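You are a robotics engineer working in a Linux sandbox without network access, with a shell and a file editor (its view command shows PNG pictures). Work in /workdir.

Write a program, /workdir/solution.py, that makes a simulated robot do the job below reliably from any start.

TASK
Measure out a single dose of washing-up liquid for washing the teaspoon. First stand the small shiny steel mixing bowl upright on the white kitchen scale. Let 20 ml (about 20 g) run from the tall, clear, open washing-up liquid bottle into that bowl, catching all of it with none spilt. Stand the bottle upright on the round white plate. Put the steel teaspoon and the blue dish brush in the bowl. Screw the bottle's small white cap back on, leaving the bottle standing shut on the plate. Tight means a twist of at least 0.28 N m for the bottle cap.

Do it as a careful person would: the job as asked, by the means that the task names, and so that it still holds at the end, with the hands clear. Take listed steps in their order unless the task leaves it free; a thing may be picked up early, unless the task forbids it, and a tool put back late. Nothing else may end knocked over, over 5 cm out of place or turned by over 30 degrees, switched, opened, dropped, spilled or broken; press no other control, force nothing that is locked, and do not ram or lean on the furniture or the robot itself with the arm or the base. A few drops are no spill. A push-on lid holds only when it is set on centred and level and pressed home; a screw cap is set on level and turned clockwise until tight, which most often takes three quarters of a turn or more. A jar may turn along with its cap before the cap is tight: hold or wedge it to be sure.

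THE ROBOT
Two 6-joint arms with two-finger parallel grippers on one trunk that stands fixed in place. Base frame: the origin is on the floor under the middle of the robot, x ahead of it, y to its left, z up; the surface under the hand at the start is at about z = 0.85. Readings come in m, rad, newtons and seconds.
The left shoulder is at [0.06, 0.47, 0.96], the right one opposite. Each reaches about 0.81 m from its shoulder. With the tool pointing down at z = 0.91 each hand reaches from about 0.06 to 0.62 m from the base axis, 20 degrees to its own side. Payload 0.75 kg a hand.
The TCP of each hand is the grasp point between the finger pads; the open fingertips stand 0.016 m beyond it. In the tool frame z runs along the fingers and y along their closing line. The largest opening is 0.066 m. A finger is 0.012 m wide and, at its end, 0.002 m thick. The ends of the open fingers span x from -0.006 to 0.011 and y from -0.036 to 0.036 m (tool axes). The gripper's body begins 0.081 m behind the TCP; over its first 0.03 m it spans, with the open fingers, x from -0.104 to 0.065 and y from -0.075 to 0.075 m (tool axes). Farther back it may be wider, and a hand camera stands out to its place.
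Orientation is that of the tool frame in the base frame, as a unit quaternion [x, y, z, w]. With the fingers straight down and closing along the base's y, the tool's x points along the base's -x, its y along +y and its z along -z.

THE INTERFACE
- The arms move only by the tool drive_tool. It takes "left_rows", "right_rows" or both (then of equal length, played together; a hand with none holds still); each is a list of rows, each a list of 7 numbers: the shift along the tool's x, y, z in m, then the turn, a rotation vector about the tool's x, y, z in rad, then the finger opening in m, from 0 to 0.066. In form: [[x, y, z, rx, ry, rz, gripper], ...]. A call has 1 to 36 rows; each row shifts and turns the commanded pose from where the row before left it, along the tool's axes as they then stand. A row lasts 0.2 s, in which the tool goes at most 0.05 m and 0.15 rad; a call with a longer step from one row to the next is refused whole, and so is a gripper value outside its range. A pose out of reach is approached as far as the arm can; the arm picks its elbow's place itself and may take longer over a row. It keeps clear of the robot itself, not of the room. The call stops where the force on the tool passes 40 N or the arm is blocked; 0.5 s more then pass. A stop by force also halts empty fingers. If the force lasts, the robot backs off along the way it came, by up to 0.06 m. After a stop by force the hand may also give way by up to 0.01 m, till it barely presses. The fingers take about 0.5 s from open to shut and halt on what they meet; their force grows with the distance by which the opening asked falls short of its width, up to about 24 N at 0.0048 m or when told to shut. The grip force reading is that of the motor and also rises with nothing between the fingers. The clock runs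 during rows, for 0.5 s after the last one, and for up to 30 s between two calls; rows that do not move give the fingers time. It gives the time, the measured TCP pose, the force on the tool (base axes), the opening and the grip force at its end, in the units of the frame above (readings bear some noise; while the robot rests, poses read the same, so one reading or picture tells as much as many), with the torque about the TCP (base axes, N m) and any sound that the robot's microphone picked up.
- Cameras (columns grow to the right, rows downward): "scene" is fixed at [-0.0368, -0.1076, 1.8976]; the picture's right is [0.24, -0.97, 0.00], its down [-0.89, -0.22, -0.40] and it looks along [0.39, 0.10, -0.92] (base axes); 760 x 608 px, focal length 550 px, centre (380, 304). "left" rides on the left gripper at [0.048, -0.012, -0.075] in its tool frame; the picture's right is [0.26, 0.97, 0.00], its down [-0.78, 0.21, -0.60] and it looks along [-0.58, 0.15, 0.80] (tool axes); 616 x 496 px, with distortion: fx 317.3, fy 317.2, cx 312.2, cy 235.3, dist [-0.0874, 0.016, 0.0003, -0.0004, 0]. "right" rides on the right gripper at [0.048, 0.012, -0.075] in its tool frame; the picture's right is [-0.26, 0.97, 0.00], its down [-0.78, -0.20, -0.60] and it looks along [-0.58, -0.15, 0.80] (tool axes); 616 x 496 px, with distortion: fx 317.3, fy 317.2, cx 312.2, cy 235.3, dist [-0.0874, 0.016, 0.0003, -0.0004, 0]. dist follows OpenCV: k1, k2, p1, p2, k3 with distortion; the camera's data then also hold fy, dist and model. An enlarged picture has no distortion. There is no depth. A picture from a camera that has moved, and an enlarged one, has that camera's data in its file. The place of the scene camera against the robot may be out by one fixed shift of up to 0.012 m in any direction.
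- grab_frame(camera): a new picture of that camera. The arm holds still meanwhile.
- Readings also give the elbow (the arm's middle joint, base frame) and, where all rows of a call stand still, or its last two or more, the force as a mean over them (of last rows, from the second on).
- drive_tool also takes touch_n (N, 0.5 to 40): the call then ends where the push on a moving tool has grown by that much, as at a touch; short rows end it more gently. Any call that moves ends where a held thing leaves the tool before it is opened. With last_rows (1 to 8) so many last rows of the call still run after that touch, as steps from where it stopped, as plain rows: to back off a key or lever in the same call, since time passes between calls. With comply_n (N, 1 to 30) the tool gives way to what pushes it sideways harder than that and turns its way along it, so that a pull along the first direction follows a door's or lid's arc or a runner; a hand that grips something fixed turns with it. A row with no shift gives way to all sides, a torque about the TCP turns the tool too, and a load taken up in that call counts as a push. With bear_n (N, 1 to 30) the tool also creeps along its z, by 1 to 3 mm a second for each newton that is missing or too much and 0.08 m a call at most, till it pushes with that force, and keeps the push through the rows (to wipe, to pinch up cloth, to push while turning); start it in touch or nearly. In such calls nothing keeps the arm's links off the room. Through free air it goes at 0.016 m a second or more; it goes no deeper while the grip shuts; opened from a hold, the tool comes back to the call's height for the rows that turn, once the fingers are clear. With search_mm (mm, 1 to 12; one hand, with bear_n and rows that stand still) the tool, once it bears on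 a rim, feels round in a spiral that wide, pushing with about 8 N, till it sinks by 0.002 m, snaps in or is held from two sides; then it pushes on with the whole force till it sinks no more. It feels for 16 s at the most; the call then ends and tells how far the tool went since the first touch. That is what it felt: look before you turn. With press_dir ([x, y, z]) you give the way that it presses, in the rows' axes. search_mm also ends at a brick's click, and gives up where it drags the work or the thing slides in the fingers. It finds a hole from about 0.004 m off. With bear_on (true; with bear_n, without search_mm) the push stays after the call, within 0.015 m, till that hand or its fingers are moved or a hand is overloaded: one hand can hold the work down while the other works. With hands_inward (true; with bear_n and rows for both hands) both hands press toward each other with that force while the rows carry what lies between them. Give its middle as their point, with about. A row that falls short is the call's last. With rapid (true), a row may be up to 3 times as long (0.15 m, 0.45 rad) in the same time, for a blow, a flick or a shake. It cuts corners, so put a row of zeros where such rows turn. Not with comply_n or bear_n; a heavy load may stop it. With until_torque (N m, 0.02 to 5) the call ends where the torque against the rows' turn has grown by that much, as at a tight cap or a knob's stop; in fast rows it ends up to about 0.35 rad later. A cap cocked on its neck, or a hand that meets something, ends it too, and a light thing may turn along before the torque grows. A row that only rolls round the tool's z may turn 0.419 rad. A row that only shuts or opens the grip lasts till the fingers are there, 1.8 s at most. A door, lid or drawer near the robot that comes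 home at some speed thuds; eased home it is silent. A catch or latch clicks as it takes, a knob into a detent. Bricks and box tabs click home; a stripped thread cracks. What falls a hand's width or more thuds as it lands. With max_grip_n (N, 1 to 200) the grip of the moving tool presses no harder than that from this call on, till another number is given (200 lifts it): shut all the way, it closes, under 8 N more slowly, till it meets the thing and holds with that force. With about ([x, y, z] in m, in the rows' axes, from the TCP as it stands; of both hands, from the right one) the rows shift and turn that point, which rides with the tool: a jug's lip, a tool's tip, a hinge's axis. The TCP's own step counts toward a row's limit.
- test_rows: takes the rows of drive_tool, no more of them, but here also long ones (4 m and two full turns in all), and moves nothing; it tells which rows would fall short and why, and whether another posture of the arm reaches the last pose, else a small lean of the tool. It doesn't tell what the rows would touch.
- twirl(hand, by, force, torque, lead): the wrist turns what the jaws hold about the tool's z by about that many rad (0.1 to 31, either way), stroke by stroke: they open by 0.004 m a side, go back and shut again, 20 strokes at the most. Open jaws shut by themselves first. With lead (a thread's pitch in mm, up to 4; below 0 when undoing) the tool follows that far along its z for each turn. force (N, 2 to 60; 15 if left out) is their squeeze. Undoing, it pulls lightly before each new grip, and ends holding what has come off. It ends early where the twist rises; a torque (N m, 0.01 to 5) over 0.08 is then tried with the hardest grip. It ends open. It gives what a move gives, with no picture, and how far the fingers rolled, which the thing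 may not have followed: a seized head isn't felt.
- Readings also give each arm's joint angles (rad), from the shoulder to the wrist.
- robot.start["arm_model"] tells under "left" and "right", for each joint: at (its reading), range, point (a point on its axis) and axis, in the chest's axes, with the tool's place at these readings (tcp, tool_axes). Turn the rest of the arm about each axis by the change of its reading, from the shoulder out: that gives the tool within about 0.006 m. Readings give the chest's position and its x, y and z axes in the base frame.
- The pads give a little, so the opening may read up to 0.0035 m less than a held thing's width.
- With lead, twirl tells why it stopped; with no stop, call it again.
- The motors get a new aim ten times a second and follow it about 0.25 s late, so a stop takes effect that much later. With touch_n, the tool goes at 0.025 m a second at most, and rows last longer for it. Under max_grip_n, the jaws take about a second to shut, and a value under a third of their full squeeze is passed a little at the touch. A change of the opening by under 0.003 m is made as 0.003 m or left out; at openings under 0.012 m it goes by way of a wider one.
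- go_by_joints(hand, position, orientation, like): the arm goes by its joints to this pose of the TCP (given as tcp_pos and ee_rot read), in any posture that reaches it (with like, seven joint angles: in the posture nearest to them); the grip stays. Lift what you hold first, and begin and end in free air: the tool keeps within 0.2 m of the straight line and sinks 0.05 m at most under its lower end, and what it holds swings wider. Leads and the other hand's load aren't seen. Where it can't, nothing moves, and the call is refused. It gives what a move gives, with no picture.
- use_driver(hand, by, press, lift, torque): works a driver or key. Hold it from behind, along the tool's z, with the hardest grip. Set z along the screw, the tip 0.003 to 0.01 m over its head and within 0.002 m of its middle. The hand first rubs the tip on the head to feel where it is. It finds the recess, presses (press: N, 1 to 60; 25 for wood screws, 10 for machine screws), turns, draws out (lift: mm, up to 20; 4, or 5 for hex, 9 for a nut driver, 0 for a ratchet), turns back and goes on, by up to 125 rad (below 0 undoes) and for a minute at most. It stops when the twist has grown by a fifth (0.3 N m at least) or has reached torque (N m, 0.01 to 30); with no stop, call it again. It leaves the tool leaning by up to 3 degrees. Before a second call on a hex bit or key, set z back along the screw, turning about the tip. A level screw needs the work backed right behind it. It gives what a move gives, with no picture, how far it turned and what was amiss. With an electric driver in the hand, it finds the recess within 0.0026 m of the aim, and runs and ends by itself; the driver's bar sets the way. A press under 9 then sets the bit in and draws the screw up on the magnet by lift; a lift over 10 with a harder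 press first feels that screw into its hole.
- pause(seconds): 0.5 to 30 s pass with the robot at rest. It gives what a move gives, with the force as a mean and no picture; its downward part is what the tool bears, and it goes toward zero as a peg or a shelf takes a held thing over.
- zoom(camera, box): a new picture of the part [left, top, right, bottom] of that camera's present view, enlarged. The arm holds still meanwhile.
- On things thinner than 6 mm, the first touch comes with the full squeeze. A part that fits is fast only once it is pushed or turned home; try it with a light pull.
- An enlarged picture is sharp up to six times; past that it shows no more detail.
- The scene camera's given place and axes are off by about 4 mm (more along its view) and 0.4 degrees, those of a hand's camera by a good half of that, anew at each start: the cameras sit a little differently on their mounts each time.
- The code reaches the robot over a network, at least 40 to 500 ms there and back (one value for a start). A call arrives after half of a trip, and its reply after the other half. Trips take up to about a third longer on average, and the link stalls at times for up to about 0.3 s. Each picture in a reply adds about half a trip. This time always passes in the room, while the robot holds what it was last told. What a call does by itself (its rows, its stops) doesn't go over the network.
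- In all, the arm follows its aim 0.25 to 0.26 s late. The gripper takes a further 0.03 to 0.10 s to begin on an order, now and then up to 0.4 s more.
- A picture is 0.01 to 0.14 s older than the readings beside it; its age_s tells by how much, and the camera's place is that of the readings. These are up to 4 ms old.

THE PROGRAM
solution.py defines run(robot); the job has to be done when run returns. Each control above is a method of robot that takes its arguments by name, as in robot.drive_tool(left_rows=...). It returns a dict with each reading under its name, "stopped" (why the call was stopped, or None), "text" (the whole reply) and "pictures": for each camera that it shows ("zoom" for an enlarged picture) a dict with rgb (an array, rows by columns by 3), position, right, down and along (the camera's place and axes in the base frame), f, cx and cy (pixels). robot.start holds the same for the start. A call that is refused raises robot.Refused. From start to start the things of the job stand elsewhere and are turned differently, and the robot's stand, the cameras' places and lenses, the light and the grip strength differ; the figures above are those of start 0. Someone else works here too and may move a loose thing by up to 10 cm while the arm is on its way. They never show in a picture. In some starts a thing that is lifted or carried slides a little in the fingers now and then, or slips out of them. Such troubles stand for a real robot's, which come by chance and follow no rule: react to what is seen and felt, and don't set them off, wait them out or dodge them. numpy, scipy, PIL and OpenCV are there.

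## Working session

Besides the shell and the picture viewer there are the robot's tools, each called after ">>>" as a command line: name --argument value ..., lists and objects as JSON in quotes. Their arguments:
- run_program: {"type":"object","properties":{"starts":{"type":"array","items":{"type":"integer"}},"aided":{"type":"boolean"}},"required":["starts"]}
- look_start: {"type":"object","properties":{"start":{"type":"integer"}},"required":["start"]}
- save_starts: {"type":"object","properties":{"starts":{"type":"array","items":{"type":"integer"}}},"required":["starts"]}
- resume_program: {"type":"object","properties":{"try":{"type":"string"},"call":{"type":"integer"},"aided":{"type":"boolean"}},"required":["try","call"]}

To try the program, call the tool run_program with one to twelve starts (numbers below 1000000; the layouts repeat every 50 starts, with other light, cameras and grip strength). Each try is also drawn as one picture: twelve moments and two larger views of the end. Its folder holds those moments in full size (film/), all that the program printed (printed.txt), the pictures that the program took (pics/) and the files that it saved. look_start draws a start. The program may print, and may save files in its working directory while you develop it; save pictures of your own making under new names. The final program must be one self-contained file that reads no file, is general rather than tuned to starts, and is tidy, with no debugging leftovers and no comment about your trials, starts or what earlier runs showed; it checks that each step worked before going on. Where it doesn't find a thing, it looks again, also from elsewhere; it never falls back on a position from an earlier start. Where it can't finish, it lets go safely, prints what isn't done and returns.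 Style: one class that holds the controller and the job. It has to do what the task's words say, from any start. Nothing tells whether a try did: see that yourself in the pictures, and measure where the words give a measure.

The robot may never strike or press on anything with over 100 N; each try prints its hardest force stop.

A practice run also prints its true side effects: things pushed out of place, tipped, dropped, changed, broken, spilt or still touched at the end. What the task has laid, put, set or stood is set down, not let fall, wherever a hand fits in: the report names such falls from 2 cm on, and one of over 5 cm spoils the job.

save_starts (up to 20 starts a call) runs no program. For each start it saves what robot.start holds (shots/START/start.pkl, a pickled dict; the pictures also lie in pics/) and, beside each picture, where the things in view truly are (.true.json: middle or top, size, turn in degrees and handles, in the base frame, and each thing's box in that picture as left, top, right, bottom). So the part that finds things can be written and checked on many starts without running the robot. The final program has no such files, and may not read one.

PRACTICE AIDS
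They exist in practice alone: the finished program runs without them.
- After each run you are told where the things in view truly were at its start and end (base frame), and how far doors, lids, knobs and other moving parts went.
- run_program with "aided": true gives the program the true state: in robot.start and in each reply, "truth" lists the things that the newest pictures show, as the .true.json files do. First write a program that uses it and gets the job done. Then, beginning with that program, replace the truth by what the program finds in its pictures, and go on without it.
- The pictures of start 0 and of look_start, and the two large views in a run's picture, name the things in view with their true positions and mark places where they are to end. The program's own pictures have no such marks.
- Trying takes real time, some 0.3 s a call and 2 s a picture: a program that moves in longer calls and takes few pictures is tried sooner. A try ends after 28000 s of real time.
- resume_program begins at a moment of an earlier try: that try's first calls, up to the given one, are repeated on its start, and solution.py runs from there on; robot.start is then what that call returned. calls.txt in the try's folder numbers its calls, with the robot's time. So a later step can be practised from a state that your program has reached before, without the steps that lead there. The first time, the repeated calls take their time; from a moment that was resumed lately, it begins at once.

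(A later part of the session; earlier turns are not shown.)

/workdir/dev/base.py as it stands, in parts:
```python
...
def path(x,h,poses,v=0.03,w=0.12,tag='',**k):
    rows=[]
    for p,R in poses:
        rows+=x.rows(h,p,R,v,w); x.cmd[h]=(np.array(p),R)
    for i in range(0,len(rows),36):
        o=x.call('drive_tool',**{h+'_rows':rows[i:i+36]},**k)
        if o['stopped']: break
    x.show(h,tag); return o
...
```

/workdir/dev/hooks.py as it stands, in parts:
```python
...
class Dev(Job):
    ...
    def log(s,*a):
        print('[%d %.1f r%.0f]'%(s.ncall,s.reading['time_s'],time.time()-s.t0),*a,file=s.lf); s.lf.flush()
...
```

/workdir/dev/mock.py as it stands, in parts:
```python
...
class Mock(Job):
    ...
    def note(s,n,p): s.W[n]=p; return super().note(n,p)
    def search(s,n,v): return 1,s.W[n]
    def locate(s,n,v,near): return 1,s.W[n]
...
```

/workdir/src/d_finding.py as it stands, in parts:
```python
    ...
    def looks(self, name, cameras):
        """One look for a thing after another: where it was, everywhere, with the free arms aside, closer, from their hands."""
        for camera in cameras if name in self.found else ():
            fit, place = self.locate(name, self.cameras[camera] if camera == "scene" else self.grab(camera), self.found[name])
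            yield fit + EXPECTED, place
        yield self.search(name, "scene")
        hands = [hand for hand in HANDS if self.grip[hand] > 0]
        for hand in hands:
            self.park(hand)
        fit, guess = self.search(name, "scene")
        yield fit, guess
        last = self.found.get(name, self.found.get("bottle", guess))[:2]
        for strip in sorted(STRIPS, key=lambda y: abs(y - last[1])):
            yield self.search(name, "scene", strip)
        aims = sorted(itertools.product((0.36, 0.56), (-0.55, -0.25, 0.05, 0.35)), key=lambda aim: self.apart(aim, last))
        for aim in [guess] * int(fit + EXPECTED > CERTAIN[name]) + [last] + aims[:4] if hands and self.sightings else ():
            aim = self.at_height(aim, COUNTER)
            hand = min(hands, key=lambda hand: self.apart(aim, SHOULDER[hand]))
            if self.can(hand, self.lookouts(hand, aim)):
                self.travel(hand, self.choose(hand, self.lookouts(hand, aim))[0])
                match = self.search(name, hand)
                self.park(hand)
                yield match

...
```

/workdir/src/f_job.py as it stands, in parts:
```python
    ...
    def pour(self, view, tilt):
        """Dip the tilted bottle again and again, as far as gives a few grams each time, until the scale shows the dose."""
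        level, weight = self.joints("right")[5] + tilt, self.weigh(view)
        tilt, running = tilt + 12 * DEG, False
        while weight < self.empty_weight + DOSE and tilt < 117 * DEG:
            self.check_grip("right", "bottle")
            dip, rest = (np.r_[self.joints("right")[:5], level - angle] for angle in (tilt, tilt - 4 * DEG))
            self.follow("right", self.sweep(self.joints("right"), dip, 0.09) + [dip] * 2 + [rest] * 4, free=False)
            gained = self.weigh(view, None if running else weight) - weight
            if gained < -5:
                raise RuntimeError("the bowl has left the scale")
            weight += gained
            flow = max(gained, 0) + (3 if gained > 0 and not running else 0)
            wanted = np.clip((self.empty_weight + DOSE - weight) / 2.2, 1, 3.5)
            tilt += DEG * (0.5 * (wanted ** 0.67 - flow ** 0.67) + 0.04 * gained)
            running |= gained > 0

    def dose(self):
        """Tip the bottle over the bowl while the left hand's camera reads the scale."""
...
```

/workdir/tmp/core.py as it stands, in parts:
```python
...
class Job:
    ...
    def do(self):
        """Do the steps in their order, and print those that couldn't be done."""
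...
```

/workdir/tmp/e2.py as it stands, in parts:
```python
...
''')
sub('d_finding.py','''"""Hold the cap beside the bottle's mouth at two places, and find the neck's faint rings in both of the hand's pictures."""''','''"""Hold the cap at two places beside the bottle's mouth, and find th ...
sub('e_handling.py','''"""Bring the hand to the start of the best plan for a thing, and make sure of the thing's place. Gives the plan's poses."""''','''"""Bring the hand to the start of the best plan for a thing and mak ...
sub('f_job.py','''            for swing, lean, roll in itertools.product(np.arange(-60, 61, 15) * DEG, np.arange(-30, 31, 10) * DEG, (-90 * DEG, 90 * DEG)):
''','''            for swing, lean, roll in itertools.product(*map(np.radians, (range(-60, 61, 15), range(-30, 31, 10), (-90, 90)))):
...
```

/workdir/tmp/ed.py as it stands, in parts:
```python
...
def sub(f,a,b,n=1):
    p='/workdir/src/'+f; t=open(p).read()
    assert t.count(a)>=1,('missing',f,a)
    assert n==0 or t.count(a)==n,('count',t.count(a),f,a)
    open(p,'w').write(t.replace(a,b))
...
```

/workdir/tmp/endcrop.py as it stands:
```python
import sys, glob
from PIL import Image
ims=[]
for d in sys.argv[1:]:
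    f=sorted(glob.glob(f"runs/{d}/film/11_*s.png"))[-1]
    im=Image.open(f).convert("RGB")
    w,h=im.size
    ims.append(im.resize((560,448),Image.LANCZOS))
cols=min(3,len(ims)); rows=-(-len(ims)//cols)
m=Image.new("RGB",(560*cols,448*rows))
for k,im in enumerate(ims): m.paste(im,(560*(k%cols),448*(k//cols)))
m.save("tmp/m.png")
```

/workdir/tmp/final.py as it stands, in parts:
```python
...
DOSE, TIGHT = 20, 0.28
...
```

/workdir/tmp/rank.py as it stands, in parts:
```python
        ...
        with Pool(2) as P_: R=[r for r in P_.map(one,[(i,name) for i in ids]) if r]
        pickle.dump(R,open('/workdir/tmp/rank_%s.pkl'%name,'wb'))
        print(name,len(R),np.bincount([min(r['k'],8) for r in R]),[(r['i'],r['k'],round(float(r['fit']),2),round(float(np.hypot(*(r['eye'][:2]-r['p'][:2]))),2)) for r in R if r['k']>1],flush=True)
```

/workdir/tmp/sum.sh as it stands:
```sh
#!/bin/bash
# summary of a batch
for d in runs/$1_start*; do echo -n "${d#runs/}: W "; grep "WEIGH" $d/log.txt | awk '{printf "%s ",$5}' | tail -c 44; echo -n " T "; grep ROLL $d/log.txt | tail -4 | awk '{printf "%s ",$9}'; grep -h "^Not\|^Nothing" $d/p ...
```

```bash
cd /workdir; cat > tmp/e1.py <<'E'
import sys; sys.path.insert(0,'/workdir/tmp')
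from ed import *
sub('d_finding.py','[last] + aims[:4] if','[last] + aims if')
E
./py tmp/e1.py; grep -n "SAVED" runs/038_start183/log.txt; cat > dev/x16.py <<'E'
def run(robot):
    Dev(robot,'038_start183/state_put_brush_in').do()
E
./mk.sh x16
```

```text
40:[55 80.0 r181] SAVED survey at call 55
65:[77 130.5 r213] SAVED stand_bowl at call 77
89:[99 163.8 r243] SAVED prepare at call 99
154:[192 307.3 r788] SAVED dose at call 192
186:[222 345.2 r861] SAVED stand_bottle at call 222
215:[250 394.9 r917] SAVED put_spoon_in at call 250
249:[284 449.2 r983] SAVED put_brush_in at call 284
374:[296 449.2 r998] SAVED shut_bottle at call 296
376:[296 449.2 r998] SAVED return_plate at call 296
1800 solution.py
```

>>> resume_program --try "038_start183" --call 284 --aided true

```text
start 183: the program ran to its end; ended at 628 s after 118 calls; force stops 0; side effects: none; picture: runs/045_start183/film.png
truly, at the start (base frame, m): steel mixing bowl middle [0.46, 0.33, 0.9], turned -90.0 degrees; kitchen scale pan top [0.518, 0.12, 0.868], turned -90.0 degrees; washing-up liquid bottle middle [0.411, -0.032, 0.997], turned 107.0 degrees; side plate middle [0.343, -0.266, 0.86], turned -110.0 degrees; teaspoon middle [0.285, -0.021, 0.857], turned 54.0 degrees; dish brush middle [0.3, 0.28, 0.87], turned -90.0 degrees; wire brush middle [0.545, 0.469, 0.87], turned -86.0 degrees; faceted glass middle [0.57, -0.56, 0.895], turned -90.0 degrees; faceted glass middle [0.58, -0.68, 0.895], turned -90.0 degrees
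truly, at the end (base frame, m): steel mixing bowl middle [0.515, 0.118, 0.918], turned -87.0 degrees; kitchen scale pan top [0.518, 0.12, 0.868], turned -90.0 degrees; washing-up liquid bottle middle [0.425, -0.314, 1.003], turned -64.0 degrees; side plate middle [0.422, -0.316, 0.86], turned -110.0 degrees; teaspoon middle [0.52, 0.102, 0.9], turned 65.0 degrees; dish brush middle [0.553, 0.152, 0.952], turned -142.0 degrees; bottle cap middle [0.425, -0.314, 1.152], turned 153.0 degrees
truly, parts that move: kitchen scale tare button slides from 0 (shut) to 2 (open) mm: -0 at the start, -0 to -0 on the way, -0 at the end; left hot plate heat dial turns from 210 (shut) to 0 (open) degrees: 210 at the start, 210 to 210 on the way, 210 at the end; timer dial turns from 0 (shut) to 355 (open) degrees: 0 at the start, 0 to 0 on the way, 0 at the end; spray bottle trigger turns from 0 (shut) to 20 (open) degrees: -0 at the start, -0 to -0 on the way, -0 at the end; right hot plate heat dial turns from 210 (shut) to 0 (open) degrees: 210 at the start, 210 to 210 on the way, 210 at the end; kettle switch turns from 0 (shut) to 14 (open) degrees: 0 at the start, 0 to 0 on the way, 0 at the end
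g 290 173
```

```bash
cd /workdir; cat > tmp/a.py <<'E'
from dev.off import *
import re
f=sorted(glob.glob('/workdir/runs/038_start183/v2*_scene.pkl'))[-1]; D=P(f)
for k in ('steel mixing bowl','washing-up liquid bottle'): print(D['all'][k])
for f in sorted(glob.glob('/workdir/runs/038_start*/log.txt')):
    L=[(int(m[1]),float(m[2])) for m in re.finditer(r'WEIGH (\d+) q6 (\S+)',open(f).read().split('STEP stand_bottle')[0])]
    if L: k=next(i for i,a in enumerate(L) if a[0]>173); print(f[22:26],len(L),' '.join('%d@%.1f'%(w-173,L[1][1]+70-q) for w,q in L[k-2:]))
E
./py tmp/a.py
```

```text
{'name': 'steel mixing bowl', 'centre': [0.515, 0.118, 0.918], 'size': [0.208, 0.205, 0.1], 'yaw': -87.0, 'tilt': 0, 'foot_top_z': [0.868, 0.968]}
{'name': 'washing-up liquid bottle', 'centre': [0.423, -0.318, 1.003], 'size': [0.086, 0.044, 0.293], 'yaw': -65.0, 'tilt': 0, 'foot_top_z': [0.856, 1.15]}
t153 22 0@89.5 0@91.5 1@92.0 3@92.3 6@92.7 11@92.7 15@92.3 18@92.2 20@92.3 20@2.0
t156 23 0@91.4 0@93.0 1@93.9 4@93.7 8@95.4 12@94.7 17@94.8 19@93.1 21@94.1 21@3.5
t159 22 0@91.3 0@92.4 3@94.0 6@93.3 8@93.7 13@94.4 17@93.8 20@93.2 20@2.5
t162 22 0@90.9 0@91.7 3@92.9 7@93.7 10@92.9 12@93.1 16@94.0 20@93.3 20@1.6
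t165 24 0@91.2 0@92.8 1@94.2 4@93.7 8@94.4 11@94.1 14@94.5 19@94.3 20@93.2 20@1.8
t168 23 0@90.9 0@92.1 1@93.3 4@93.3 8@93.6 13@93.5 16@93.9 19@93.6 21@93.1 21@1.7
t171 22 0@90.8 0@92.2 1@93.1 3@92.8 7@93.6 11@93.4 16@93.3 18@92.8 20@92.7 20@3.2
t174 22 0@89.9 0@91.3 2@92.6 5@92.7 9@93.2 12@92.8 16@93.4 20@93.4 20@2.1
t180 23 0@91.8 0@93.4 5@93.9 10@93.0 13@93.9 15@93.8 17@93.3 19@92.7 21@93.3 21@1.9
t183 24 0@90.9 0@92.2 6@93.3 11@92.8 15@92.3 17@92.1 19@91.8 19@91.5 19@92.4 23@93.5 23@2.8
t186 21 0@89.3 0@90.2 3@91.8 8@91.4 11@90.9 14@92.0 18@91.9 21@91.0 21@2.6
```

```bash
cd /workdir; cat > tmp/e1.py <<'E'
import sys; sys.path.insert(0,'/workdir/tmp')
from ed import *
sub('f_job.py','while weight < self.empty_weight + DOSE and tilt','while weight < self.empty_weight + DOSE - 1 and tilt')
sub('f_job.py','until the scale shows the dose."""','until the dose is there within a gram."""')
E
./py tmp/e1.py; cat src/[a-z]_*.py > tmp/final.py; ./py tmp/lint.py; sed -i 's/def search(s,n,v): return/def search(s,n,v,strip=None): return/' dev/mock.py; ./py dev/mock.py 3 17 24 36 | cut -c1-150; ./mk.sh x8; rm -rf tmp/src_046; cp -r src tmp/src_046; rm -f runs/00*/v*.pkl runs/01[0-6]*/v*.pkl; df -h . | tail -1
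```

```text
130 69 0 1710
 3   5s rows 1523 DRAG10 spoon_in_reach(c1.0 r19 0s) spoon(c1.0 r19 0s) spoon+3mm z38 r11 brush+0mm z81 r24 SLIDE10 | put_spoon 0.65
17   9s rows 1514 DRAG6 spoon+11mm z55 r20 brush+3mm z84 r17 SLIDE6 (route approach 4s 40 rows) | 
24   6s rows 1586 DRAG4 TURN spoon+5mm z46 r17 brush+1mm z82 r17 SLIDE4 | put_spoon 0.64
36   8s rows 1497 DRAG7 spoon_in_reach(c1.9 r18 0s) spoon(c1.9 r18 0s) spoon+2mm z38 r13 brush+0mm z81 r24 SLIDE7 (route approach 4s 44 rows) | 
1800 solution.py
/dev/vda        252G   36G   46G  44% /
```

>>> run_program --starts '[200,202,204,207,208,210,211,213,214,217,220,222]' --aided true

```text
start 200: the program ran to its end; ended at 561 s after 378 calls; force stops 1, the hardest at 40 N; side effects: none; picture: runs/046_start200/film.png
truly, at the start (base frame, m): steel mixing bowl middle [0.46, 0.33, 0.9], turned -90.0 degrees; kitchen scale pan top [0.518, 0.12, 0.868], turned -90.0 degrees; washing-up liquid bottle middle [0.504, -0.043, 0.997], turned 121.0 degrees; side plate middle [0.339, -0.263, 0.86], turned -160.0 degrees; teaspoon middle [0.298, 0.05, 0.857], turned -102.0 degrees; dish brush middle [0.276, 0.31, 0.87], turned 80.0 degrees; wire brush middle [0.545, 0.469, 0.87], turned -86.0 degrees; faceted glass middle [0.57, -0.56, 0.895], turned -90.0 degrees; faceted glass middle [0.58, -0.68, 0.895], turned -90.0 degrees
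truly, at the end (base frame, m): steel mixing bowl middle [0.52, 0.12, 0.918], turned -90.0 degrees; kitchen scale pan top [0.518, 0.12, 0.868], turned -90.0 degrees; washing-up liquid bottle middle [0.336, -0.264, 1.003], turned 121.0 degrees; side plate middle [0.339, -0.263, 0.86], turned -160.0 degrees; teaspoon middle [0.508, 0.134, 0.898], turned -51.0 degrees; dish brush middle [0.54, 0.064, 0.955], turned 138.0 degrees; bottle cap middle [0.336, -0.264, 1.152], turned 167.0 degrees
truly, parts that move: kitchen scale tare button slides from 0 (shut) to 2 (open) mm: -0 at the start, -0 to -0 on the way, -0 at the end; left hot plate heat dial turns from 210 (shut) to 0 (open) degrees: 210 at the start, 210 to 210 on the way, 210 at the end; right hot plate heat dial turns from 210 (shut) to 0 (open) degrees: 210 at the start, 210 to 210 on the way, 210 at the end; kettle switch turns from 0 (shut) to 14 (open) degrees: 0 at the start, 0 to 0 on the way, 0 at the end; kettle lid turns from 0 (shut) to 82 (open) degrees: -0 at the start, -0 to -0 on the way, -0 at the end; timer dial turns from 0 (shut) to 355 (open) degrees: 0 at the start, 0 to 0 on the way, 0 at the end
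g 287 173 stop@228

start 202: the program ran to its end; ended at 582 s after 400 calls; force stops 0; side effects: none; picture: runs/046_start202/film.png
truly, at the start (base frame, m): steel mixing bowl middle [0.51, 0.38, 0.9], turned -90.0 degrees; kitchen scale pan top [0.568, 0.17, 0.868], turned -90.0 degrees; washing-up liquid bottle middle [0.524, 0.007, 0.997], turned -135.0 degrees; side plate middle [0.403, -0.196, 0.86], turned 19.0 degrees; teaspoon middle [0.337, 0.093, 0.857], turned -48.0 degrees; dish brush middle [0.35, 0.33, 0.87], turned -90.0 degrees; wire brush middle [0.595, 0.519, 0.87], turned -86.0 degrees; faceted glass middle [0.62, -0.51, 0.895], turned -90.0 degrees
truly, at the end (base frame, m): steel mixing bowl middle [0.571, 0.18, 0.918], turned -84.0 degrees; kitchen scale pan top [0.568, 0.17, 0.868], turned -90.0 degrees; washing-up liquid bottle middle [0.4, -0.205, 1.003], turned 120.0 degrees; side plate middle [0.4, -0.202, 0.86], turned 17.0 degrees; teaspoon middle [0.557, 0.185, 0.899], turned -7.0 degrees; dish brush middle [0.611, 0.212, 0.952], turned -142.0 degrees
truly, parts that move: kitchen scale tare button slides from 0 (shut) to 2 (open) mm: -0 at the start, -0 to -0 on the way, -0 at the end; left hot plate heat dial turns from 210 (shut) to 0 (open) degrees: 210 at the start, 210 to 210 on the way, 210 at the end; right hot plate heat dial turns from 210 (shut) to 0 (open) degrees: 210 at the start, 210 to 210 on the way, 210 at the end; timer dial turns from 0 (shut) to 355 (open) degrees: 0 at the start, 0 to 0 on the way, 0 at the end
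g 287 173 stop@341 spiral

start 204: the program ran to its end; ended at 654 s after 380 calls; force stops 0; side effects: none; picture: runs/046_start204/film.png
truly, at the start (base frame, m): steel mixing bowl middle [0.46, 0.33, 0.9], turned -90.0 degrees; kitchen scale pan top [0.518, 0.12, 0.868], turned -90.0 degrees; washing-up liquid bottle middle [0.324, -0.068, 0.997], turned 67.0 degrees; side plate middle [0.418, -0.343, 0.86], turned 3.0 degrees; teaspoon middle [0.307, 0.059, 0.857], turned -160.0 degrees; dish brush middle [0.284, 0.28, 0.87], turned -105.0 degrees; wire brush middle [0.545, 0.469, 0.87], turned -86.0 degrees; faceted glass middle [0.57, -0.56, 0.895], turned -90.0 degrees; faceted glass middle [0.58, -0.68, 0.895], turned -90.0 degrees
truly, at the end (base frame, m): steel mixing bowl middle [0.522, 0.119, 0.918], turned -90.0 degrees; washing-up liquid bottle middle [0.419, -0.342, 1.003], turned 114.0 degrees; side plate middle [0.417, -0.34, 0.86], turned -1.0 degrees; teaspoon middle [0.536, 0.114, 0.9], turned -178.0 degrees; dish brush middle [0.561, 0.147, 0.955], turned -141.0 degrees; bottle cap middle [0.419, -0.342, 1.152], turned 171.0 degrees
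truly, parts that move: kitchen scale tare button slides from 0 (shut) to 2 (open) mm: -0 at the start, -0 to -0 on the way, -0 at the end; left hot plate heat dial turns from 210 (shut) to 0 (open) degrees: 210 at the start, 210 to 210 on the way, 210 at the end; right hot plate heat dial turns from 210 (shut) to 0 (open) degrees: 210 at the start, 210 to 210 on the way, 210 at the end; timer dial turns from 0 (shut) to 355 (open) degrees: 0 at the start, 0 to 0 on the way, 0 at the end; spray bottle trigger turns from 0 (shut) to 20 (open) degrees: -0 at the start, -0 to -0 on the way, -0 at the end
g 286 173 stop@325 spiral

start 207: the program ran to its end; ended at 623 s after 402 calls; force stops 1, the hardest at 40 N; side effects: none; picture: runs/046_start207/film.png
truly, at the start (base frame, m): steel mixing bowl middle [0.56, 0.33, 0.9], turned -90.0 degrees; kitchen scale pan top [0.618, 0.12, 0.868], turned -90.0 degrees; washing-up liquid bottle middle [0.395, -0.075, 0.997], turned 31.0 degrees; side plate middle [0.443, -0.331, 0.86], turned -124.0 degrees; teaspoon middle [0.397, 0.08, 0.857], turned 35.0 degrees; dish brush middle [0.4, 0.28, 0.87], turned -90.0 degrees
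truly, at the end (base frame, m): steel mixing bowl middle [0.604, 0.125, 0.918], turned -94.0 degrees; washing-up liquid bottle middle [0.448, -0.335, 1.003], turned -68.0 degrees; side plate middle [0.442, -0.328, 0.86], turned -133.0 degrees; teaspoon middle [0.589, 0.136, 0.898], turned -34.0 degrees; dish brush middle [0.655, 0.103, 0.954], turned 178.0 degrees; bottle cap middle [0.448, -0.335, 1.152], turned 161.0 degrees
truly, parts that move: kitchen scale tare button slides from 0 (shut) to 2 (open) mm: -0 at the start, -0 to -0 on the way, -0 at the end; left hot plate heat dial turns from 210 (shut) to 0 (open) degrees: 210 at the start, 210 to 210 on the way, 210 at the end; right hot plate heat dial turns from 210 (shut) to 0 (open) degrees: 210 at the start, 210 to 210 on the way, 210 at the end; timer dial turns from 0 (shut) to 355 (open) degrees: 0 at the start, 0 to 0 on the way, 0 at the end
g 286 173 stop@255

start 208: the program ran to its end; ended at 687 s after 447 calls; force stops 0; side effects: none; picture: runs/046_start208/film.png
truly, at the start (base frame, m): steel mixing bowl middle [0.46, 0.33, 0.9], turned -90.0 degrees; kitchen scale pan top [0.518, 0.12, 0.868], turned -90.0 degrees; washing-up liquid bottle middle [0.548, -0.071, 0.997], turned -13.0 degrees; side plate middle [0.316, -0.186, 0.86], turned -178.0 degrees; teaspoon middle [0.297, 0.054, 0.857], turned -161.0 degrees; dish brush middle [0.275, 0.407, 0.87], turned -95.0 degrees; wire brush middle [0.545, 0.469, 0.87], turned -86.0 degrees; faceted glass middle [0.57, -0.56, 0.895], turned -90.0 degrees; faceted glass middle [0.58, -0.68, 0.895], turned -90.0 degrees
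truly, at the end (base frame, m): steel mixing bowl middle [0.522, 0.118, 0.918], turned -90.0 degrees; kitchen scale pan top [0.518, 0.12, 0.868], turned -90.0 degrees; washing-up liquid bottle middle [0.319, -0.182, 1.003], turned 115.0 degrees; side plate middle [0.316, -0.185, 0.86], turned -178.0 degrees; teaspoon middle [0.54, 0.121, 0.898], turned -172.0 degrees; dish brush middle [0.558, 0.154, 0.953], turned -142.0 degrees
truly, parts that move: kitchen scale tare button slides from 0 (shut) to 2 (open) mm: -0 at the start, -0 to -0 on the way, -0 at the end; left hot plate heat dial turns from 210 (shut) to 0 (open) degrees: 210 at the start, 210 to 210 on the way, 210 at the end; timer dial turns from 0 (shut) to 355 (open) degrees: 0 at the start, 0 to 0 on the way, 0 at the end; spray bottle trigger turns from 0 (shut) to 20 (open) degrees: -0 at the start, -0 to -0 on the way, -0 at the end; right hot plate heat dial turns from 210 (shut) to 0 (open) degrees: 210 at the start, 210 to 210 on the way, 210 at the end; kettle switch turns from 0 (shut) to 14 (open) degrees: 0 at the start, 0 to 0 on the way, 0 at the end; kettle lid turns from 0 (shut) to 82 (open) degrees: -0 at the start, -0 to -0 on the way, -0 at the end
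g 286 173 stop@282 put_spoon_in@282:the left arm was stopped in row 5 (left hand): the

start 210: the program ran to its end; ended at 639 s after 401 calls; force stops 0; side effects: none; picture: runs/046_start210/film.png
truly, at the start (base frame, m): steel mixing bowl middle [0.51, 0.23, 0.9], turned -90.0 degrees; kitchen scale pan top [0.568, 0.02, 0.868], turned -90.0 degrees; washing-up liquid bottle middle [0.377, -0.151, 0.997], turned -13.0 degrees; side plate middle [0.414, -0.341, 0.86], turned 6.0 degrees; teaspoon middle [0.347, -0.008, 0.857], turned -174.0 degrees; dish brush middle [0.358, 0.213, 0.87], turned -93.0 degrees; wire brush middle [0.595, 0.369, 0.87], turned -86.0 degrees; bottle cap middle [0.57, -0.28, 0.872], turned -90.0 degrees
truly, at the end (base frame, m): steel mixing bowl middle [0.57, 0.019, 0.918], turned -98.0 degrees; kitchen scale pan top [0.568, 0.02, 0.868], turned -90.0 degrees; washing-up liquid bottle middle [0.407, -0.337, 1.003], turned 109.0 degrees; side plate middle [0.413, -0.343, 0.86], turned -2.0 degrees; teaspoon middle [0.611, 0.006, 0.921], turned 151.0 degrees; dish brush middle [0.583, -0.03, 0.952], turned 99.0 degrees; bottle cap middle [0.407, -0.337, 1.152], turned -174.0 degrees
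truly, parts that move: kitchen scale tare button slides from 0 (shut) to 2 (open) mm: -0 at the start, -0 to -0 on the way, -0 at the end; left hot plate heat dial turns from 210 (shut) to 0 (open) degrees: 210 at the start, 210 to 210 on the way, 210 at the end; right hot plate heat dial turns from 210 (shut) to 0 (open) degrees: 210 at the start, 210 to 210 on the way, 210 at the end; timer dial turns from 0 (shut) to 355 (open) degrees: 0 at the start, 0 to 0 on the way, 0 at the end
g 288 173

start 211: the program ran to its end; ended at 633 s after 414 calls; force stops 0; side effects: teaspoon was let fall 3 cm into its place; picture: runs/046_start211/film.png
truly, at the start (base frame, m): steel mixing bowl middle [0.56, 0.28, 0.9], turned -90.0 degrees; kitchen scale pan top [0.618, 0.07, 0.868], turned -90.0 degrees; washing-up liquid bottle middle [0.604, -0.078, 0.997], turned 73.0 degrees; side plate middle [0.484, -0.256, 0.86], turned -1.0 degrees; teaspoon middle [0.424, -0.035, 0.857], turned 57.0 degrees; dish brush middle [0.389, 0.192, 0.87], turned -95.0 degrees
truly, at the end (base frame, m): steel mixing bowl middle [0.63, 0.086, 0.918], turned -84.0 degrees; kitchen scale pan top [0.618, 0.07, 0.868], turned -90.0 degrees; washing-up liquid bottle middle [0.484, -0.252, 1.003], turned -62.0 degrees; side plate middle [0.484, -0.254, 0.86], turned -15.0 degrees; teaspoon middle [0.639, 0.061, 0.901], turned 147.0 degrees; dish brush middle [0.679, 0.083, 0.954], turned 176.0 degrees
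truly, parts that move: kitchen scale tare button slides from 0 (shut) to 2 (open) mm: -0 at the start, -0 to -0 on the way, -0 at the end; left hot plate heat dial turns from 210 (shut) to 0 (open) degrees: 210 at the start, 210 to 210 on the way, 210 at the end; right hot plate heat dial turns from 210 (shut) to 0 (open) degrees: 210 at the start, 210 to 210 on the way, 210 at the end; timer dial turns from 0 (shut) to 355 (open) degrees: 0 at the start, 0 to 0 on the way, 0 at the end
g 286 173 stop@352 spiral

start 213: the program ran to its end; ended at 708 s after 448 calls; force stops 0; side effects: none; picture: runs/046_start213/film.png
truly, at the start (base frame, m): steel mixing bowl middle [0.56, 0.28, 0.9], turned -90.0 degrees; kitchen scale pan top [0.618, 0.07, 0.868], turned -90.0 degrees; washing-up liquid bottle middle [0.49, -0.09, 0.997], turned -82.0 degrees; side plate middle [0.498, -0.395, 0.86], turned 108.0 degrees; teaspoon middle [0.39, -0.018, 0.857], turned -136.0 degrees; dish brush middle [0.392, 0.187, 0.87], turned 88.0 degrees
truly, at the end (base frame, m): steel mixing bowl middle [0.625, 0.073, 0.918], turned -106.0 degrees; kitchen scale pan top [0.618, 0.07, 0.868], turned -90.0 degrees; washing-up liquid bottle middle [0.497, -0.39, 1.003], turned 120.0 degrees; side plate middle [0.498, -0.394, 0.86], turned 106.0 degrees; teaspoon middle [0.647, 0.077, 0.899], turned -138.0 degrees; dish brush middle [0.644, 0.022, 0.952], turned 120.0 degrees; bottle cap middle [0.497, -0.39, 1.152], turned -170.0 degrees
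truly, parts that move: kitchen scale tare button slides from 0 (shut) to 2 (open) mm: -0 at the start, -0 to -0 on the way, -0 at the end; right hot plate heat dial turns from 210 (shut) to 0 (open) degrees: 210 at the start, 210 to 210 on the way, 210 at the end; left hot plate heat dial turns from 210 (shut) to 0 (open) degrees: 210 at the start, 210 to 210 on the way, 210 at the end; timer dial turns from 0 (shut) to 355 (open) degrees: 0 at the start, 0 to 0 on the way, 0 at the end; spray bottle trigger turns from 0 (shut) to 20 (open) degrees: -0 at the start, -0 to -0 on the way, -0 at the end
g 286 173 dose@130:the bottle has slid in the fingers stop@304 put_brush_in@304:the left arm was stopped in row 5 (left hand): the stop@391 spiral

start 214: the program ran to its end; ended at 727 s after 482 calls; force stops 1, the hardest at 40 N; side effects: none; picture: runs/046_start214/film.png
truly, at the start (base frame, m): steel mixing bowl middle [0.51, 0.33, 0.9], turned -90.0 degrees; kitchen scale pan top [0.568, 0.12, 0.868], turned -90.0 degrees; washing-up liquid bottle middle [0.567, -0.056, 0.997], turned -42.0 degrees; side plate middle [0.421, -0.311, 0.86], turned 1.0 degrees; teaspoon middle [0.363, 0.017, 0.857], turned 74.0 degrees; dish brush middle [0.349, 0.399, 0.87], turned 99.0 degrees; wire brush middle [0.595, 0.469, 0.87], turned -86.0 degrees; faceted glass middle [0.62, -0.56, 0.895], turned -90.0 degrees
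truly, at the end (base frame, m): steel mixing bowl middle [0.565, 0.119, 0.918], turned -88.0 degrees; kitchen scale pan top [0.568, 0.12, 0.868], turned -90.0 degrees; washing-up liquid bottle middle [0.412, -0.314, 1.003], turned 110.0 degrees; side plate middle [0.42, -0.309, 0.86], turned -7.0 degrees; teaspoon middle [0.561, 0.089, 0.903], turned 128.0 degrees; dish brush middle [0.599, 0.075, 0.953], turned 117.0 degrees; bottle cap middle [0.412, -0.314, 1.152], turned 148.0 degrees
truly, parts that move: kitchen scale tare button slides from 0 (shut) to 2 (open) mm: -0 at the start, -0 to -0 on the way, -0 at the end; spray bottle trigger turns from 0 (shut) to 20 (open) degrees: -0 at the start, -0 to -0 on the way, -0 at the end; left hot plate heat dial turns from 210 (shut) to 0 (open) degrees: 210 at the start, 210 to 210 on the way, 210 at the end; right hot plate heat dial turns from 210 (shut) to 0 (open) degrees: 210 at the start, 210 to 210 on the way, 210 at the end; kettle switch turns from 0 (shut) to 14 (open) degrees: 0 at the start, 0 to 0 on the way, 0 at the end; timer dial turns from 0 (shut) to 355 (open) degrees: 0 at the start, 0 to 0 on the way, 0 at the end
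g 287 173 stop@285 put_spoon_in@285:the spoon isn't held

start 217: the program ran to its end; ended at 730 s after 388 calls; force stops 0; side effects: none; picture: runs/046_start217/film.png
truly, at the start (base frame, m): steel mixing bowl middle [0.46, 0.23, 0.9], turned -90.0 degrees; kitchen scale pan top [0.518, 0.02, 0.868], turned -90.0 degrees; washing-up liquid bottle middle [0.441, -0.155, 0.997], turned -166.0 degrees; side plate middle [0.366, -0.319, 0.86], turned -173.0 degrees; teaspoon middle [0.318, -0.029, 0.857], turned -118.0 degrees; dish brush middle [0.293, 0.227, 0.87], turned 78.0 degrees; wire brush middle [0.545, 0.369, 0.87], turned -86.0 degrees; bottle cap middle [0.52, -0.28, 0.872], turned -90.0 degrees; rusty scourer middle [0.58, 0.57, 0.86], turned -90.0 degrees; faceted glass middle [0.57, -0.66, 0.895], turned -90.0 degrees; steel scourer middle [0.57, 0.66, 0.866], turned -90.0 degrees
truly, at the end (base frame, m): steel mixing bowl middle [0.522, 0.024, 0.918], turned -86.0 degrees; washing-up liquid bottle middle [0.358, -0.302, 1.003], turned -73.0 degrees; side plate middle [0.365, -0.315, 0.86], turned -179.0 degrees; teaspoon middle [0.541, 0.023, 0.898], turned 173.0 degrees; dish brush middle [0.535, -0.027, 0.954], turned 115.0 degrees; bottle cap middle [0.358, -0.302, 1.152], turned -176.0 degrees
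truly, parts that move: kitchen scale tare button slides from 0 (shut) to 2 (open) mm: -0 at the start, -0 to -0 on the way, -0 at the end; left hot plate heat dial turns from 210 (shut) to 0 (open) degrees: 210 at the start, 210 to 210 on the way, 210 at the end; timer dial turns from 0 (shut) to 355 (open) degrees: 0 at the start, 0 to 0 on the way, 0 at the end; right hot plate heat dial turns from 210 (shut) to 0 (open) degrees: 210 at the start, 210 to 210 on the way, 210 at the end
g 286 173 stop@328 spiral

start 220: the program ran to its end; ended at 610 s after 374 calls; force stops 0; side effects: none; picture: runs/046_start220/film.png
truly, at the start (base frame, m): steel mixing bowl middle [0.46, 0.33, 0.9], turned -90.0 degrees; kitchen scale pan top [0.518, 0.12, 0.868], turned -90.0 degrees; washing-up liquid bottle middle [0.425, -0.069, 0.997], turned 136.0 degrees; side plate middle [0.338, -0.247, 0.86], turned 1.0 degrees; teaspoon middle [0.291, 0.045, 0.857], turned -57.0 degrees; dish brush middle [0.288, 0.28, 0.87], turned -79.0 degrees; wire brush middle [0.545, 0.469, 0.87], turned -86.0 degrees; faceted glass middle [0.57, -0.56, 0.895], turned -90.0 degrees; faceted glass middle [0.58, -0.68, 0.895], turned -90.0 degrees
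truly, at the end (base frame, m): steel mixing bowl middle [0.514, 0.114, 0.918], turned -95.0 degrees; kitchen scale pan top [0.518, 0.12, 0.868], turned -90.0 degrees; washing-up liquid bottle middle [0.334, -0.251, 1.003], turned -69.0 degrees; side plate middle [0.338, -0.247, 0.86], turned 0.0 degrees; teaspoon middle [0.497, 0.119, 0.898], turned -15.0 degrees; dish brush middle [0.567, 0.127, 0.944], turned -151.0 degrees; bottle cap middle [0.334, -0.251, 1.152], turned 161.0 degrees
truly, parts that move: kitchen scale tare button slides from 0 (shut) to 2 (open) mm: -0 at the start, -0 to -0 on the way, -0 at the end; left hot plate heat dial turns from 210 (shut) to 0 (open) degrees: 210 at the start, 210 to 210 on the way, 210 at the end; right hot plate heat dial turns from 210 (shut) to 0 (open) degrees: 210 at the start, 210 to 210 on the way, 210 at the end; timer dial turns from 0 (shut) to 355 (open) degrees: 0 at the start, 0 to 0 on the way, 0 at the end
g 287 173

start 222: the program ran to its end; ended at 645 s after 399 calls; force stops 0; side effects: none; picture: runs/046_start222/film.png
truly, at the start (base frame, m): steel mixing bowl middle [0.56, 0.33, 0.9], turned -90.0 degrees; kitchen scale pan top [0.618, 0.12, 0.868], turned -90.0 degrees; washing-up liquid bottle middle [0.464, -0.058, 0.997], turned -126.0 degrees; side plate middle [0.423, -0.278, 0.86], turned 91.0 degrees; teaspoon middle [0.372, 0.031, 0.857], turned 79.0 degrees; dish brush middle [0.388, 0.337, 0.87], turned 79.0 degrees
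truly, at the end (base frame, m): steel mixing bowl middle [0.62, 0.124, 0.918], turned -85.0 degrees; kitchen scale pan top [0.618, 0.12, 0.868], turned -90.0 degrees; washing-up liquid bottle middle [0.42, -0.287, 1.003], turned 122.0 degrees; side plate middle [0.421, -0.281, 0.86], turned 78.0 degrees; teaspoon middle [0.634, 0.108, 0.899], turned 107.0 degrees; dish brush middle [0.672, 0.129, 0.952], turned -178.0 degrees; bottle cap middle [0.42, -0.287, 1.152], turned 172.0 degrees
truly, parts that move: kitchen scale tare button slides from 0 (shut) to 2 (open) mm: -0 at the start, -0 to -0 on the way, -0 at the end; left hot plate heat dial turns from 210 (shut) to 0 (open) degrees: 210 at the start, 210 to 210 on the way, 210 at the end; right hot plate heat dial turns from 210 (shut) to 0 (open) degrees: 210 at the start, 210 to 210 on the way, 210 at the end; timer dial turns from 0 (shut) to 355 (open) degrees: 0 at the start, 0 to 0 on the way, 0 at the end
g 286 173
```

```bash
cd /workdir; tmp/sum.sh 046; for d in runs/046_start* runs/038_start*; do echo -n "${d#runs/} "; grep -h "MOUTH\|HELDCAP\|search_mm" $d/log.txt | sed 's/.*MOUTH.*off/M/; s/.*HELDCAP/H/; s/v[0-9]*_right.pkl//; s/planned.*//; s/.*stopped:/S/' | cut -c1-150 | tr '\n' ' '; echo; done; ./py tmp/endcrop.py 046_start202 046_start208 046_start211 046_start210
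```

```text
046_start200: W 173 173 176 181 185 188 191 193 193 217 287  T 0.35 0.47 0.53 0.60 
046_start202: W 173 176 180 183 187 190 191 192 193 217 287  T 0.32 0.41 0.51 0.60 
046_start204: W 173 173 173 178 183 185 188 192 192 216 286  T 0.32 0.41 0.50 0.61 
046_start207: W 173 173 177 180 183 187 191 192 193 216 286  T -0.02 0.16 0.41 0.58 
046_start208: W 173 173 178 183 187 190 192 192 192 216 286  T 0.36 0.41 0.50 0.58 
046_start210: W 173 173 176 180 184 188 191 194 194 218 288  T 0.43 0.52 0.47 0.62 
046_start211: W 173 173 176 179 183 186 190 192 193 217 286  T 0.53 0.36 0.35 0.46 
046_start213: W 173 174 177 181 184 188 192 192 216 216 286  T 0.46 0.52 0.54 0.58 
046_start214: W 173 173 181 185 187 189 192 192 192 217 287  T 0.44 0.51 0.58 0.61 
046_start217: W 173 173 175 180 184 187 190 192 192 216 286  T 0.28 0.44 0.45 0.56 
046_start220: W 173 173 174 178 183 187 190 193 193 217 287  T 0.37 0.39 0.51 0.58 
046_start222: W 173 173 177 182 186 188 191 192 192 216 286  T 0.33 0.36 0.48 0.59 
046_start200 H [-0.      0.      0.0225]  M [ 5.2 -0.8]   
046_start202 H [0.0003 0.     0.019 ]  M [-2.   2.2]   S stopped in row 1 (right hand): it sank and bears again, or is held from two sides; the commanded pos | the right tool went since the first touch: [0 
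046_start204 H [-0.0009  0.      0.019 ]  M [-3.3 -0. ]   S stopped in row 1 (right hand): it sank and bears again, or is held from two sides; the commanded pos | the right tool went since the first touch: [0 
046_start207 H [-0.0006  0.      0.0215]  M [2.7 0.9]   
046_start208 H [-0.0009  0.      0.022 ]  M [5.1 4.6]   
046_start210 H [0.0006 0.     0.0215]  M [-0.8  3.3]   
046_start211 H [0.0003 0.     0.019 ]  M [2.8 0.2]   S stopped in row 1 (right hand): it sank and bears again, or is held from two sides; the commanded pos | the right tool went since the first touch: [0 
046_start213 H [0.0009 0.     0.0205]  M [3.  7.9]   S stopped in row 1 (right hand): it sank and bears again, or is held from two sides; the commanded pos | the right tool went since the first touch: [0 
046_start214 H [-0.     0.     0.026]  M [-3.8 -1.6]   
046_start217 H [-0.      0.      0.0235]  M [-1.1 -5.8]   S stopped in row 1 (right hand): it sank and bears again, or is held from two sides; the commanded pos | the right tool went since the first touch: [0 
046_start220 H [-0.0012  0.      0.0205]  M [ 5.  -2.9]   
046_start222 H [-0.0027  0.      0.021 ]  M [1.2 0.9]   
038_start153 H [0.0003 0.     0.0155]  M [-7.2  3.5]   
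038_start156 H [-0.0009  0.      0.0215]  M [-0.3  2.7]   
038_start159 H [-0.0006  0.      0.019 ]  M [0.1 2.2]   
038_start162 H [-0.0024  0.      0.017 ]  M [-2.8 -0.5]   
038_start165 H [0.003 0.    0.024]  M [-3.7 -0. ]   
038_start168 H [-0.    0.    0.02]  M [ 1.8 -3.3]   
038_start171 H [-0.0018  0.      0.02  ]  M [7.5 3.5]   
038_start174 H [0.0003 0.     0.022 ]  M [-10.7  -0.6]   S stopped in row 1 (right hand): it sank and bears again, or is held from two sides; the commanded pos | the right tool went since the first touch: [0 
038_start178 
038_start180 H [-0.     0.     0.019]  M [3.4 4.7]   
038_start183 
038_start186 H [-0.0024  0.      0.02  ]  M [-2.4 -2.7]   
```

View /workdir/tmp/m.png

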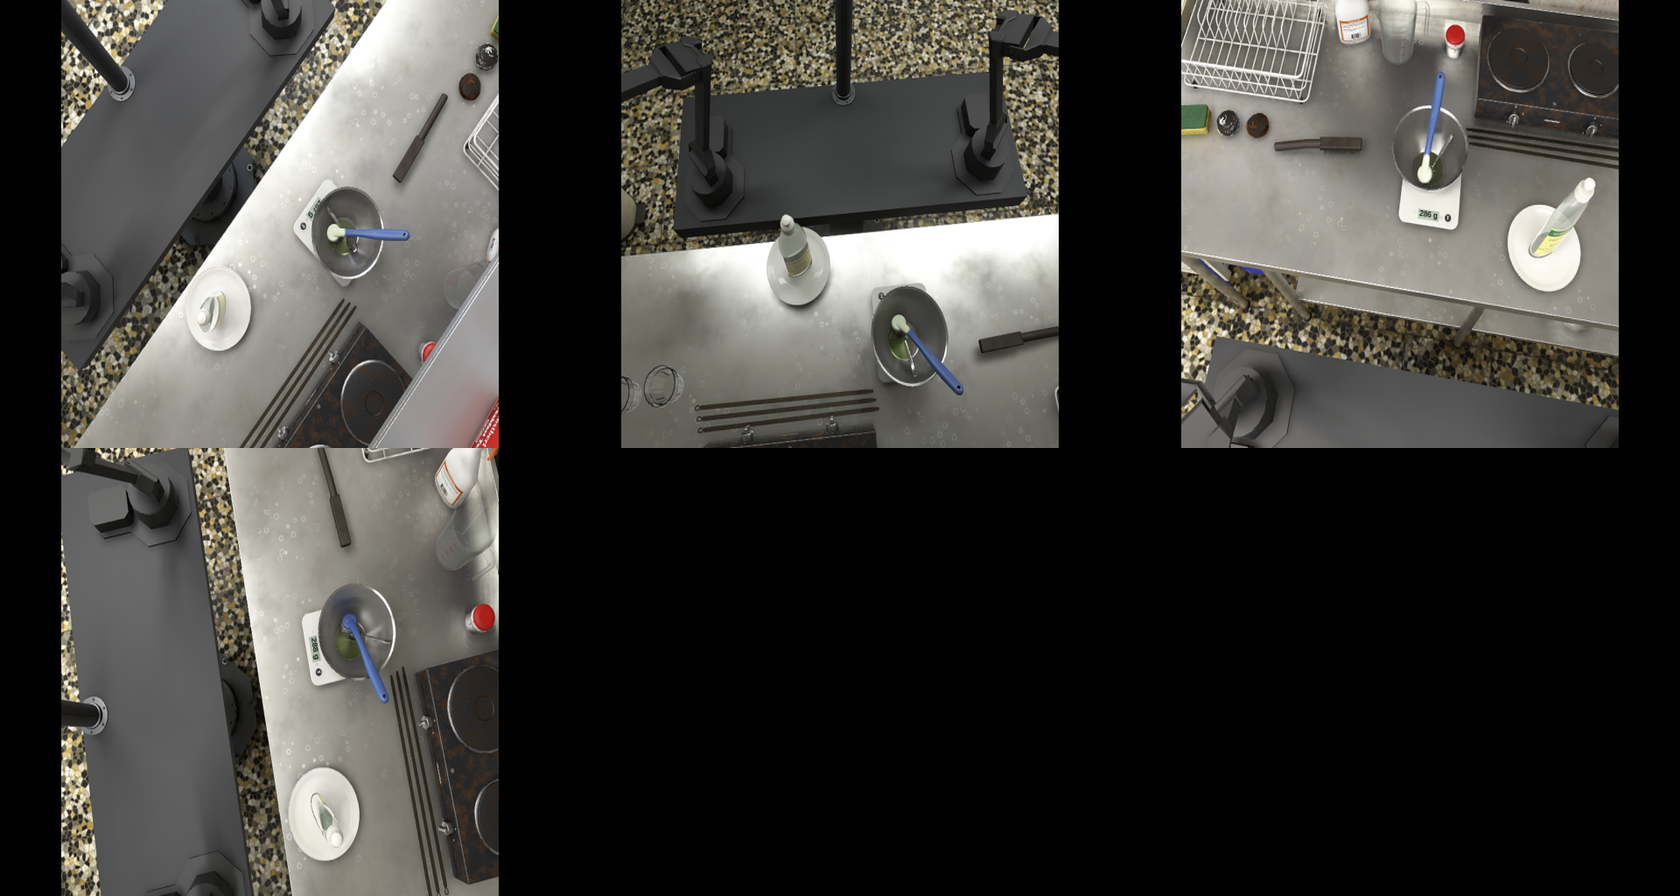

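```bash
cd /workdir; grep -h "ROLL" runs/046_start211/log.txt | cut -c1-130 | tail -32;  grep -h "search_mm" runs/046_start2*/log.txt | sed 's/.*first touch//' | cut -c1-120
```

```text
[360 548.4 r1035] ROLL 0.20 q6 -2.45 Tz 0.08 left -0.09 p [ 0.3864 -0.2529  1.151 ] gap 0.0319
[361 549.6 r1037] ROLL 0.20 q6 -2.25 Tz 0.13 left -0.09 p [ 0.3863 -0.2529  1.1509] gap 0.0319
[362 550.8 r1038] ROLL 0.20 q6 -2.05 Tz 0.10 left -0.03 p [ 0.3863 -0.253   1.1507] gap 0.0319
[363 552.0 r1040] ROLL 0.20 q6 -1.85 Tz 0.08 left -0.07 p [ 0.3862 -0.253   1.1508] gap 0.0319
[364 553.2 r1042] ROLL 0.20 q6 -1.65 Tz 0.08 left -0.06 p [ 0.3863 -0.2531  1.1508] gap 0.0319
[365 554.4 r1043] ROLL 0.20 q6 -1.45 Tz 0.08 left -0.06 p [ 0.3863 -0.2532  1.1508] gap 0.0319
[366 555.6 r1045] ROLL 0.20 q6 -1.25 Tz 0.12 left -0.06 p [ 0.3863 -0.2532  1.1508] gap 0.0319
[367 556.9 r1047] ROLL 0.20 q6 -1.05 Tz 0.02 left -0.07 p [ 0.3858 -0.2534  1.1508] gap 0.0319
[368 558.1 r1048] ROLL 0.20 q6 -0.85 Tz 0.04 left -0.05 p [ 0.3859 -0.2535  1.1509] gap 0.0319
[369 559.3 r1050] ROLL 0.20 q6 -0.65 Tz 0.13 left -0.04 p [ 0.386  -0.2537  1.151 ] gap 0.0319
[370 560.5 r1052] ROLL 0.20 q6 -0.45 Tz 0.08 left -0.04 p [ 0.3861 -0.2539  1.151 ] gap 0.0319
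[371 561.7 r1054] ROLL 0.20 q6 -0.25 Tz 0.08 left -0.07 p [ 0.3862 -0.2541  1.1511] gap 0.0319
[372 562.9 r1055] ROLL 0.20 q6 -0.05 Tz 0.04 left -0.10 p [ 0.3862 -0.2541  1.1511] gap 0.0319
[373 564.1 r1057] ROLL 0.20 q6 0.15 Tz 0.03 left -0.02 p [ 0.3862 -0.2541  1.151 ] gap 0.0319
[374 565.3 r1058] ROLL 0.20 q6 0.35 Tz 0.03 left -0.06 p [ 0.3862 -0.2542  1.151 ] gap 0.0319
[375 566.5 r1060] ROLL 0.20 q6 0.55 Tz 0.01 left -0.03 p [ 0.3862 -0.2542  1.151 ] gap 0.0319
[376 567.7 r1061] ROLL 0.20 q6 0.75 Tz 0.02 left -0.03 p [ 0.3862 -0.2543  1.1509] gap 0.0319
[377 568.9 r1063] ROLL 0.20 q6 0.95 Tz 0.05 left -0.04 p [ 0.3862 -0.2543  1.1508] gap 0.0319
[378 570.1 r1065] ROLL 0.20 q6 1.15 Tz 0.00 left -0.07 p [ 0.3861 -0.2543  1.1508] gap 0.0319
[379 571.3 r1066] ROLL 0.20 q6 1.35 Tz 0.02 left -0.07 p [ 0.3861 -0.2544  1.1508] gap 0.0319
[380 572.5 r1068] ROLL 0.20 q6 1.54 Tz 0.22 left -0.19 p [ 0.386  -0.2544  1.1507] gap 0.0319
[381 573.4 r1069] ROLL 0.07 q6 1.60 Tz 0.28 left -0.29 p [ 0.386  -0.2544  1.1507] gap 0.0319
[382 574.2 r1070] ROLL 0.07 q6 1.67 Tz 0.32 left -0.30 p [ 0.3857 -0.254   1.1506] gap 0.0319
[383 575.0 r1071] ROLL 0.07 q6 1.74 Tz 0.44 left -0.34 p [ 0.3857 -0.254   1.1507] gap 0.0314
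[384 575.8 r1072] ROLL 0.07 q6 1.81 Tz 0.50 left -0.45 p [ 0.3853 -0.254   1.1507] gap 0.0314
[385 576.6 r1074] ROLL 0.07 q6 1.88 Tz 0.45 left -0.41 p [ 0.385  -0.2536  1.1509] gap 0.0314
[386 577.4 r1075] ROLL 0.07 q6 1.94 Tz 0.54 left -0.49 p [ 0.3847 -0.2538  1.1514] gap 0.0314
[387 578.2 r1076] ROLL 0.07 q6 2.01 Tz 0.56 left -0.49 p [ 0.3844 -0.2529  1.1514] gap 0.0314
[388 579.0 r1077] ROLL 0.07 q6 2.09 Tz 0.53 left -0.47 p [ 0.3845 -0.2528  1.1516] gap 0.0316
[389 579.8 r1079] ROLL 0.07 q6 2.17 Tz 0.36 left -0.32 p [ 0.3845 -0.2527  1.1517] gap 0.0311
[390 580.7 r1080] ROLL 0.07 q6 2.23 Tz 0.35 left -0.26 p [ 0.3845 -0.2526  1.1518] gap 0.0308
[391 581.8 r1082] ROLL 0.07 q6 2.29 Tz 0.46 left -0.42 p [ 0.3845 -0.2525  1.1519] gap 0.0308
: [0.0007, 0.0014, -0.0166]
: [0.0011, 0.0014, -0.0164]
: [0.0023, 0.002, -0.0171]
: [0.0019, 0.0014, -0.0168]
: [0.0032, 0.0036, -0.0172]
```

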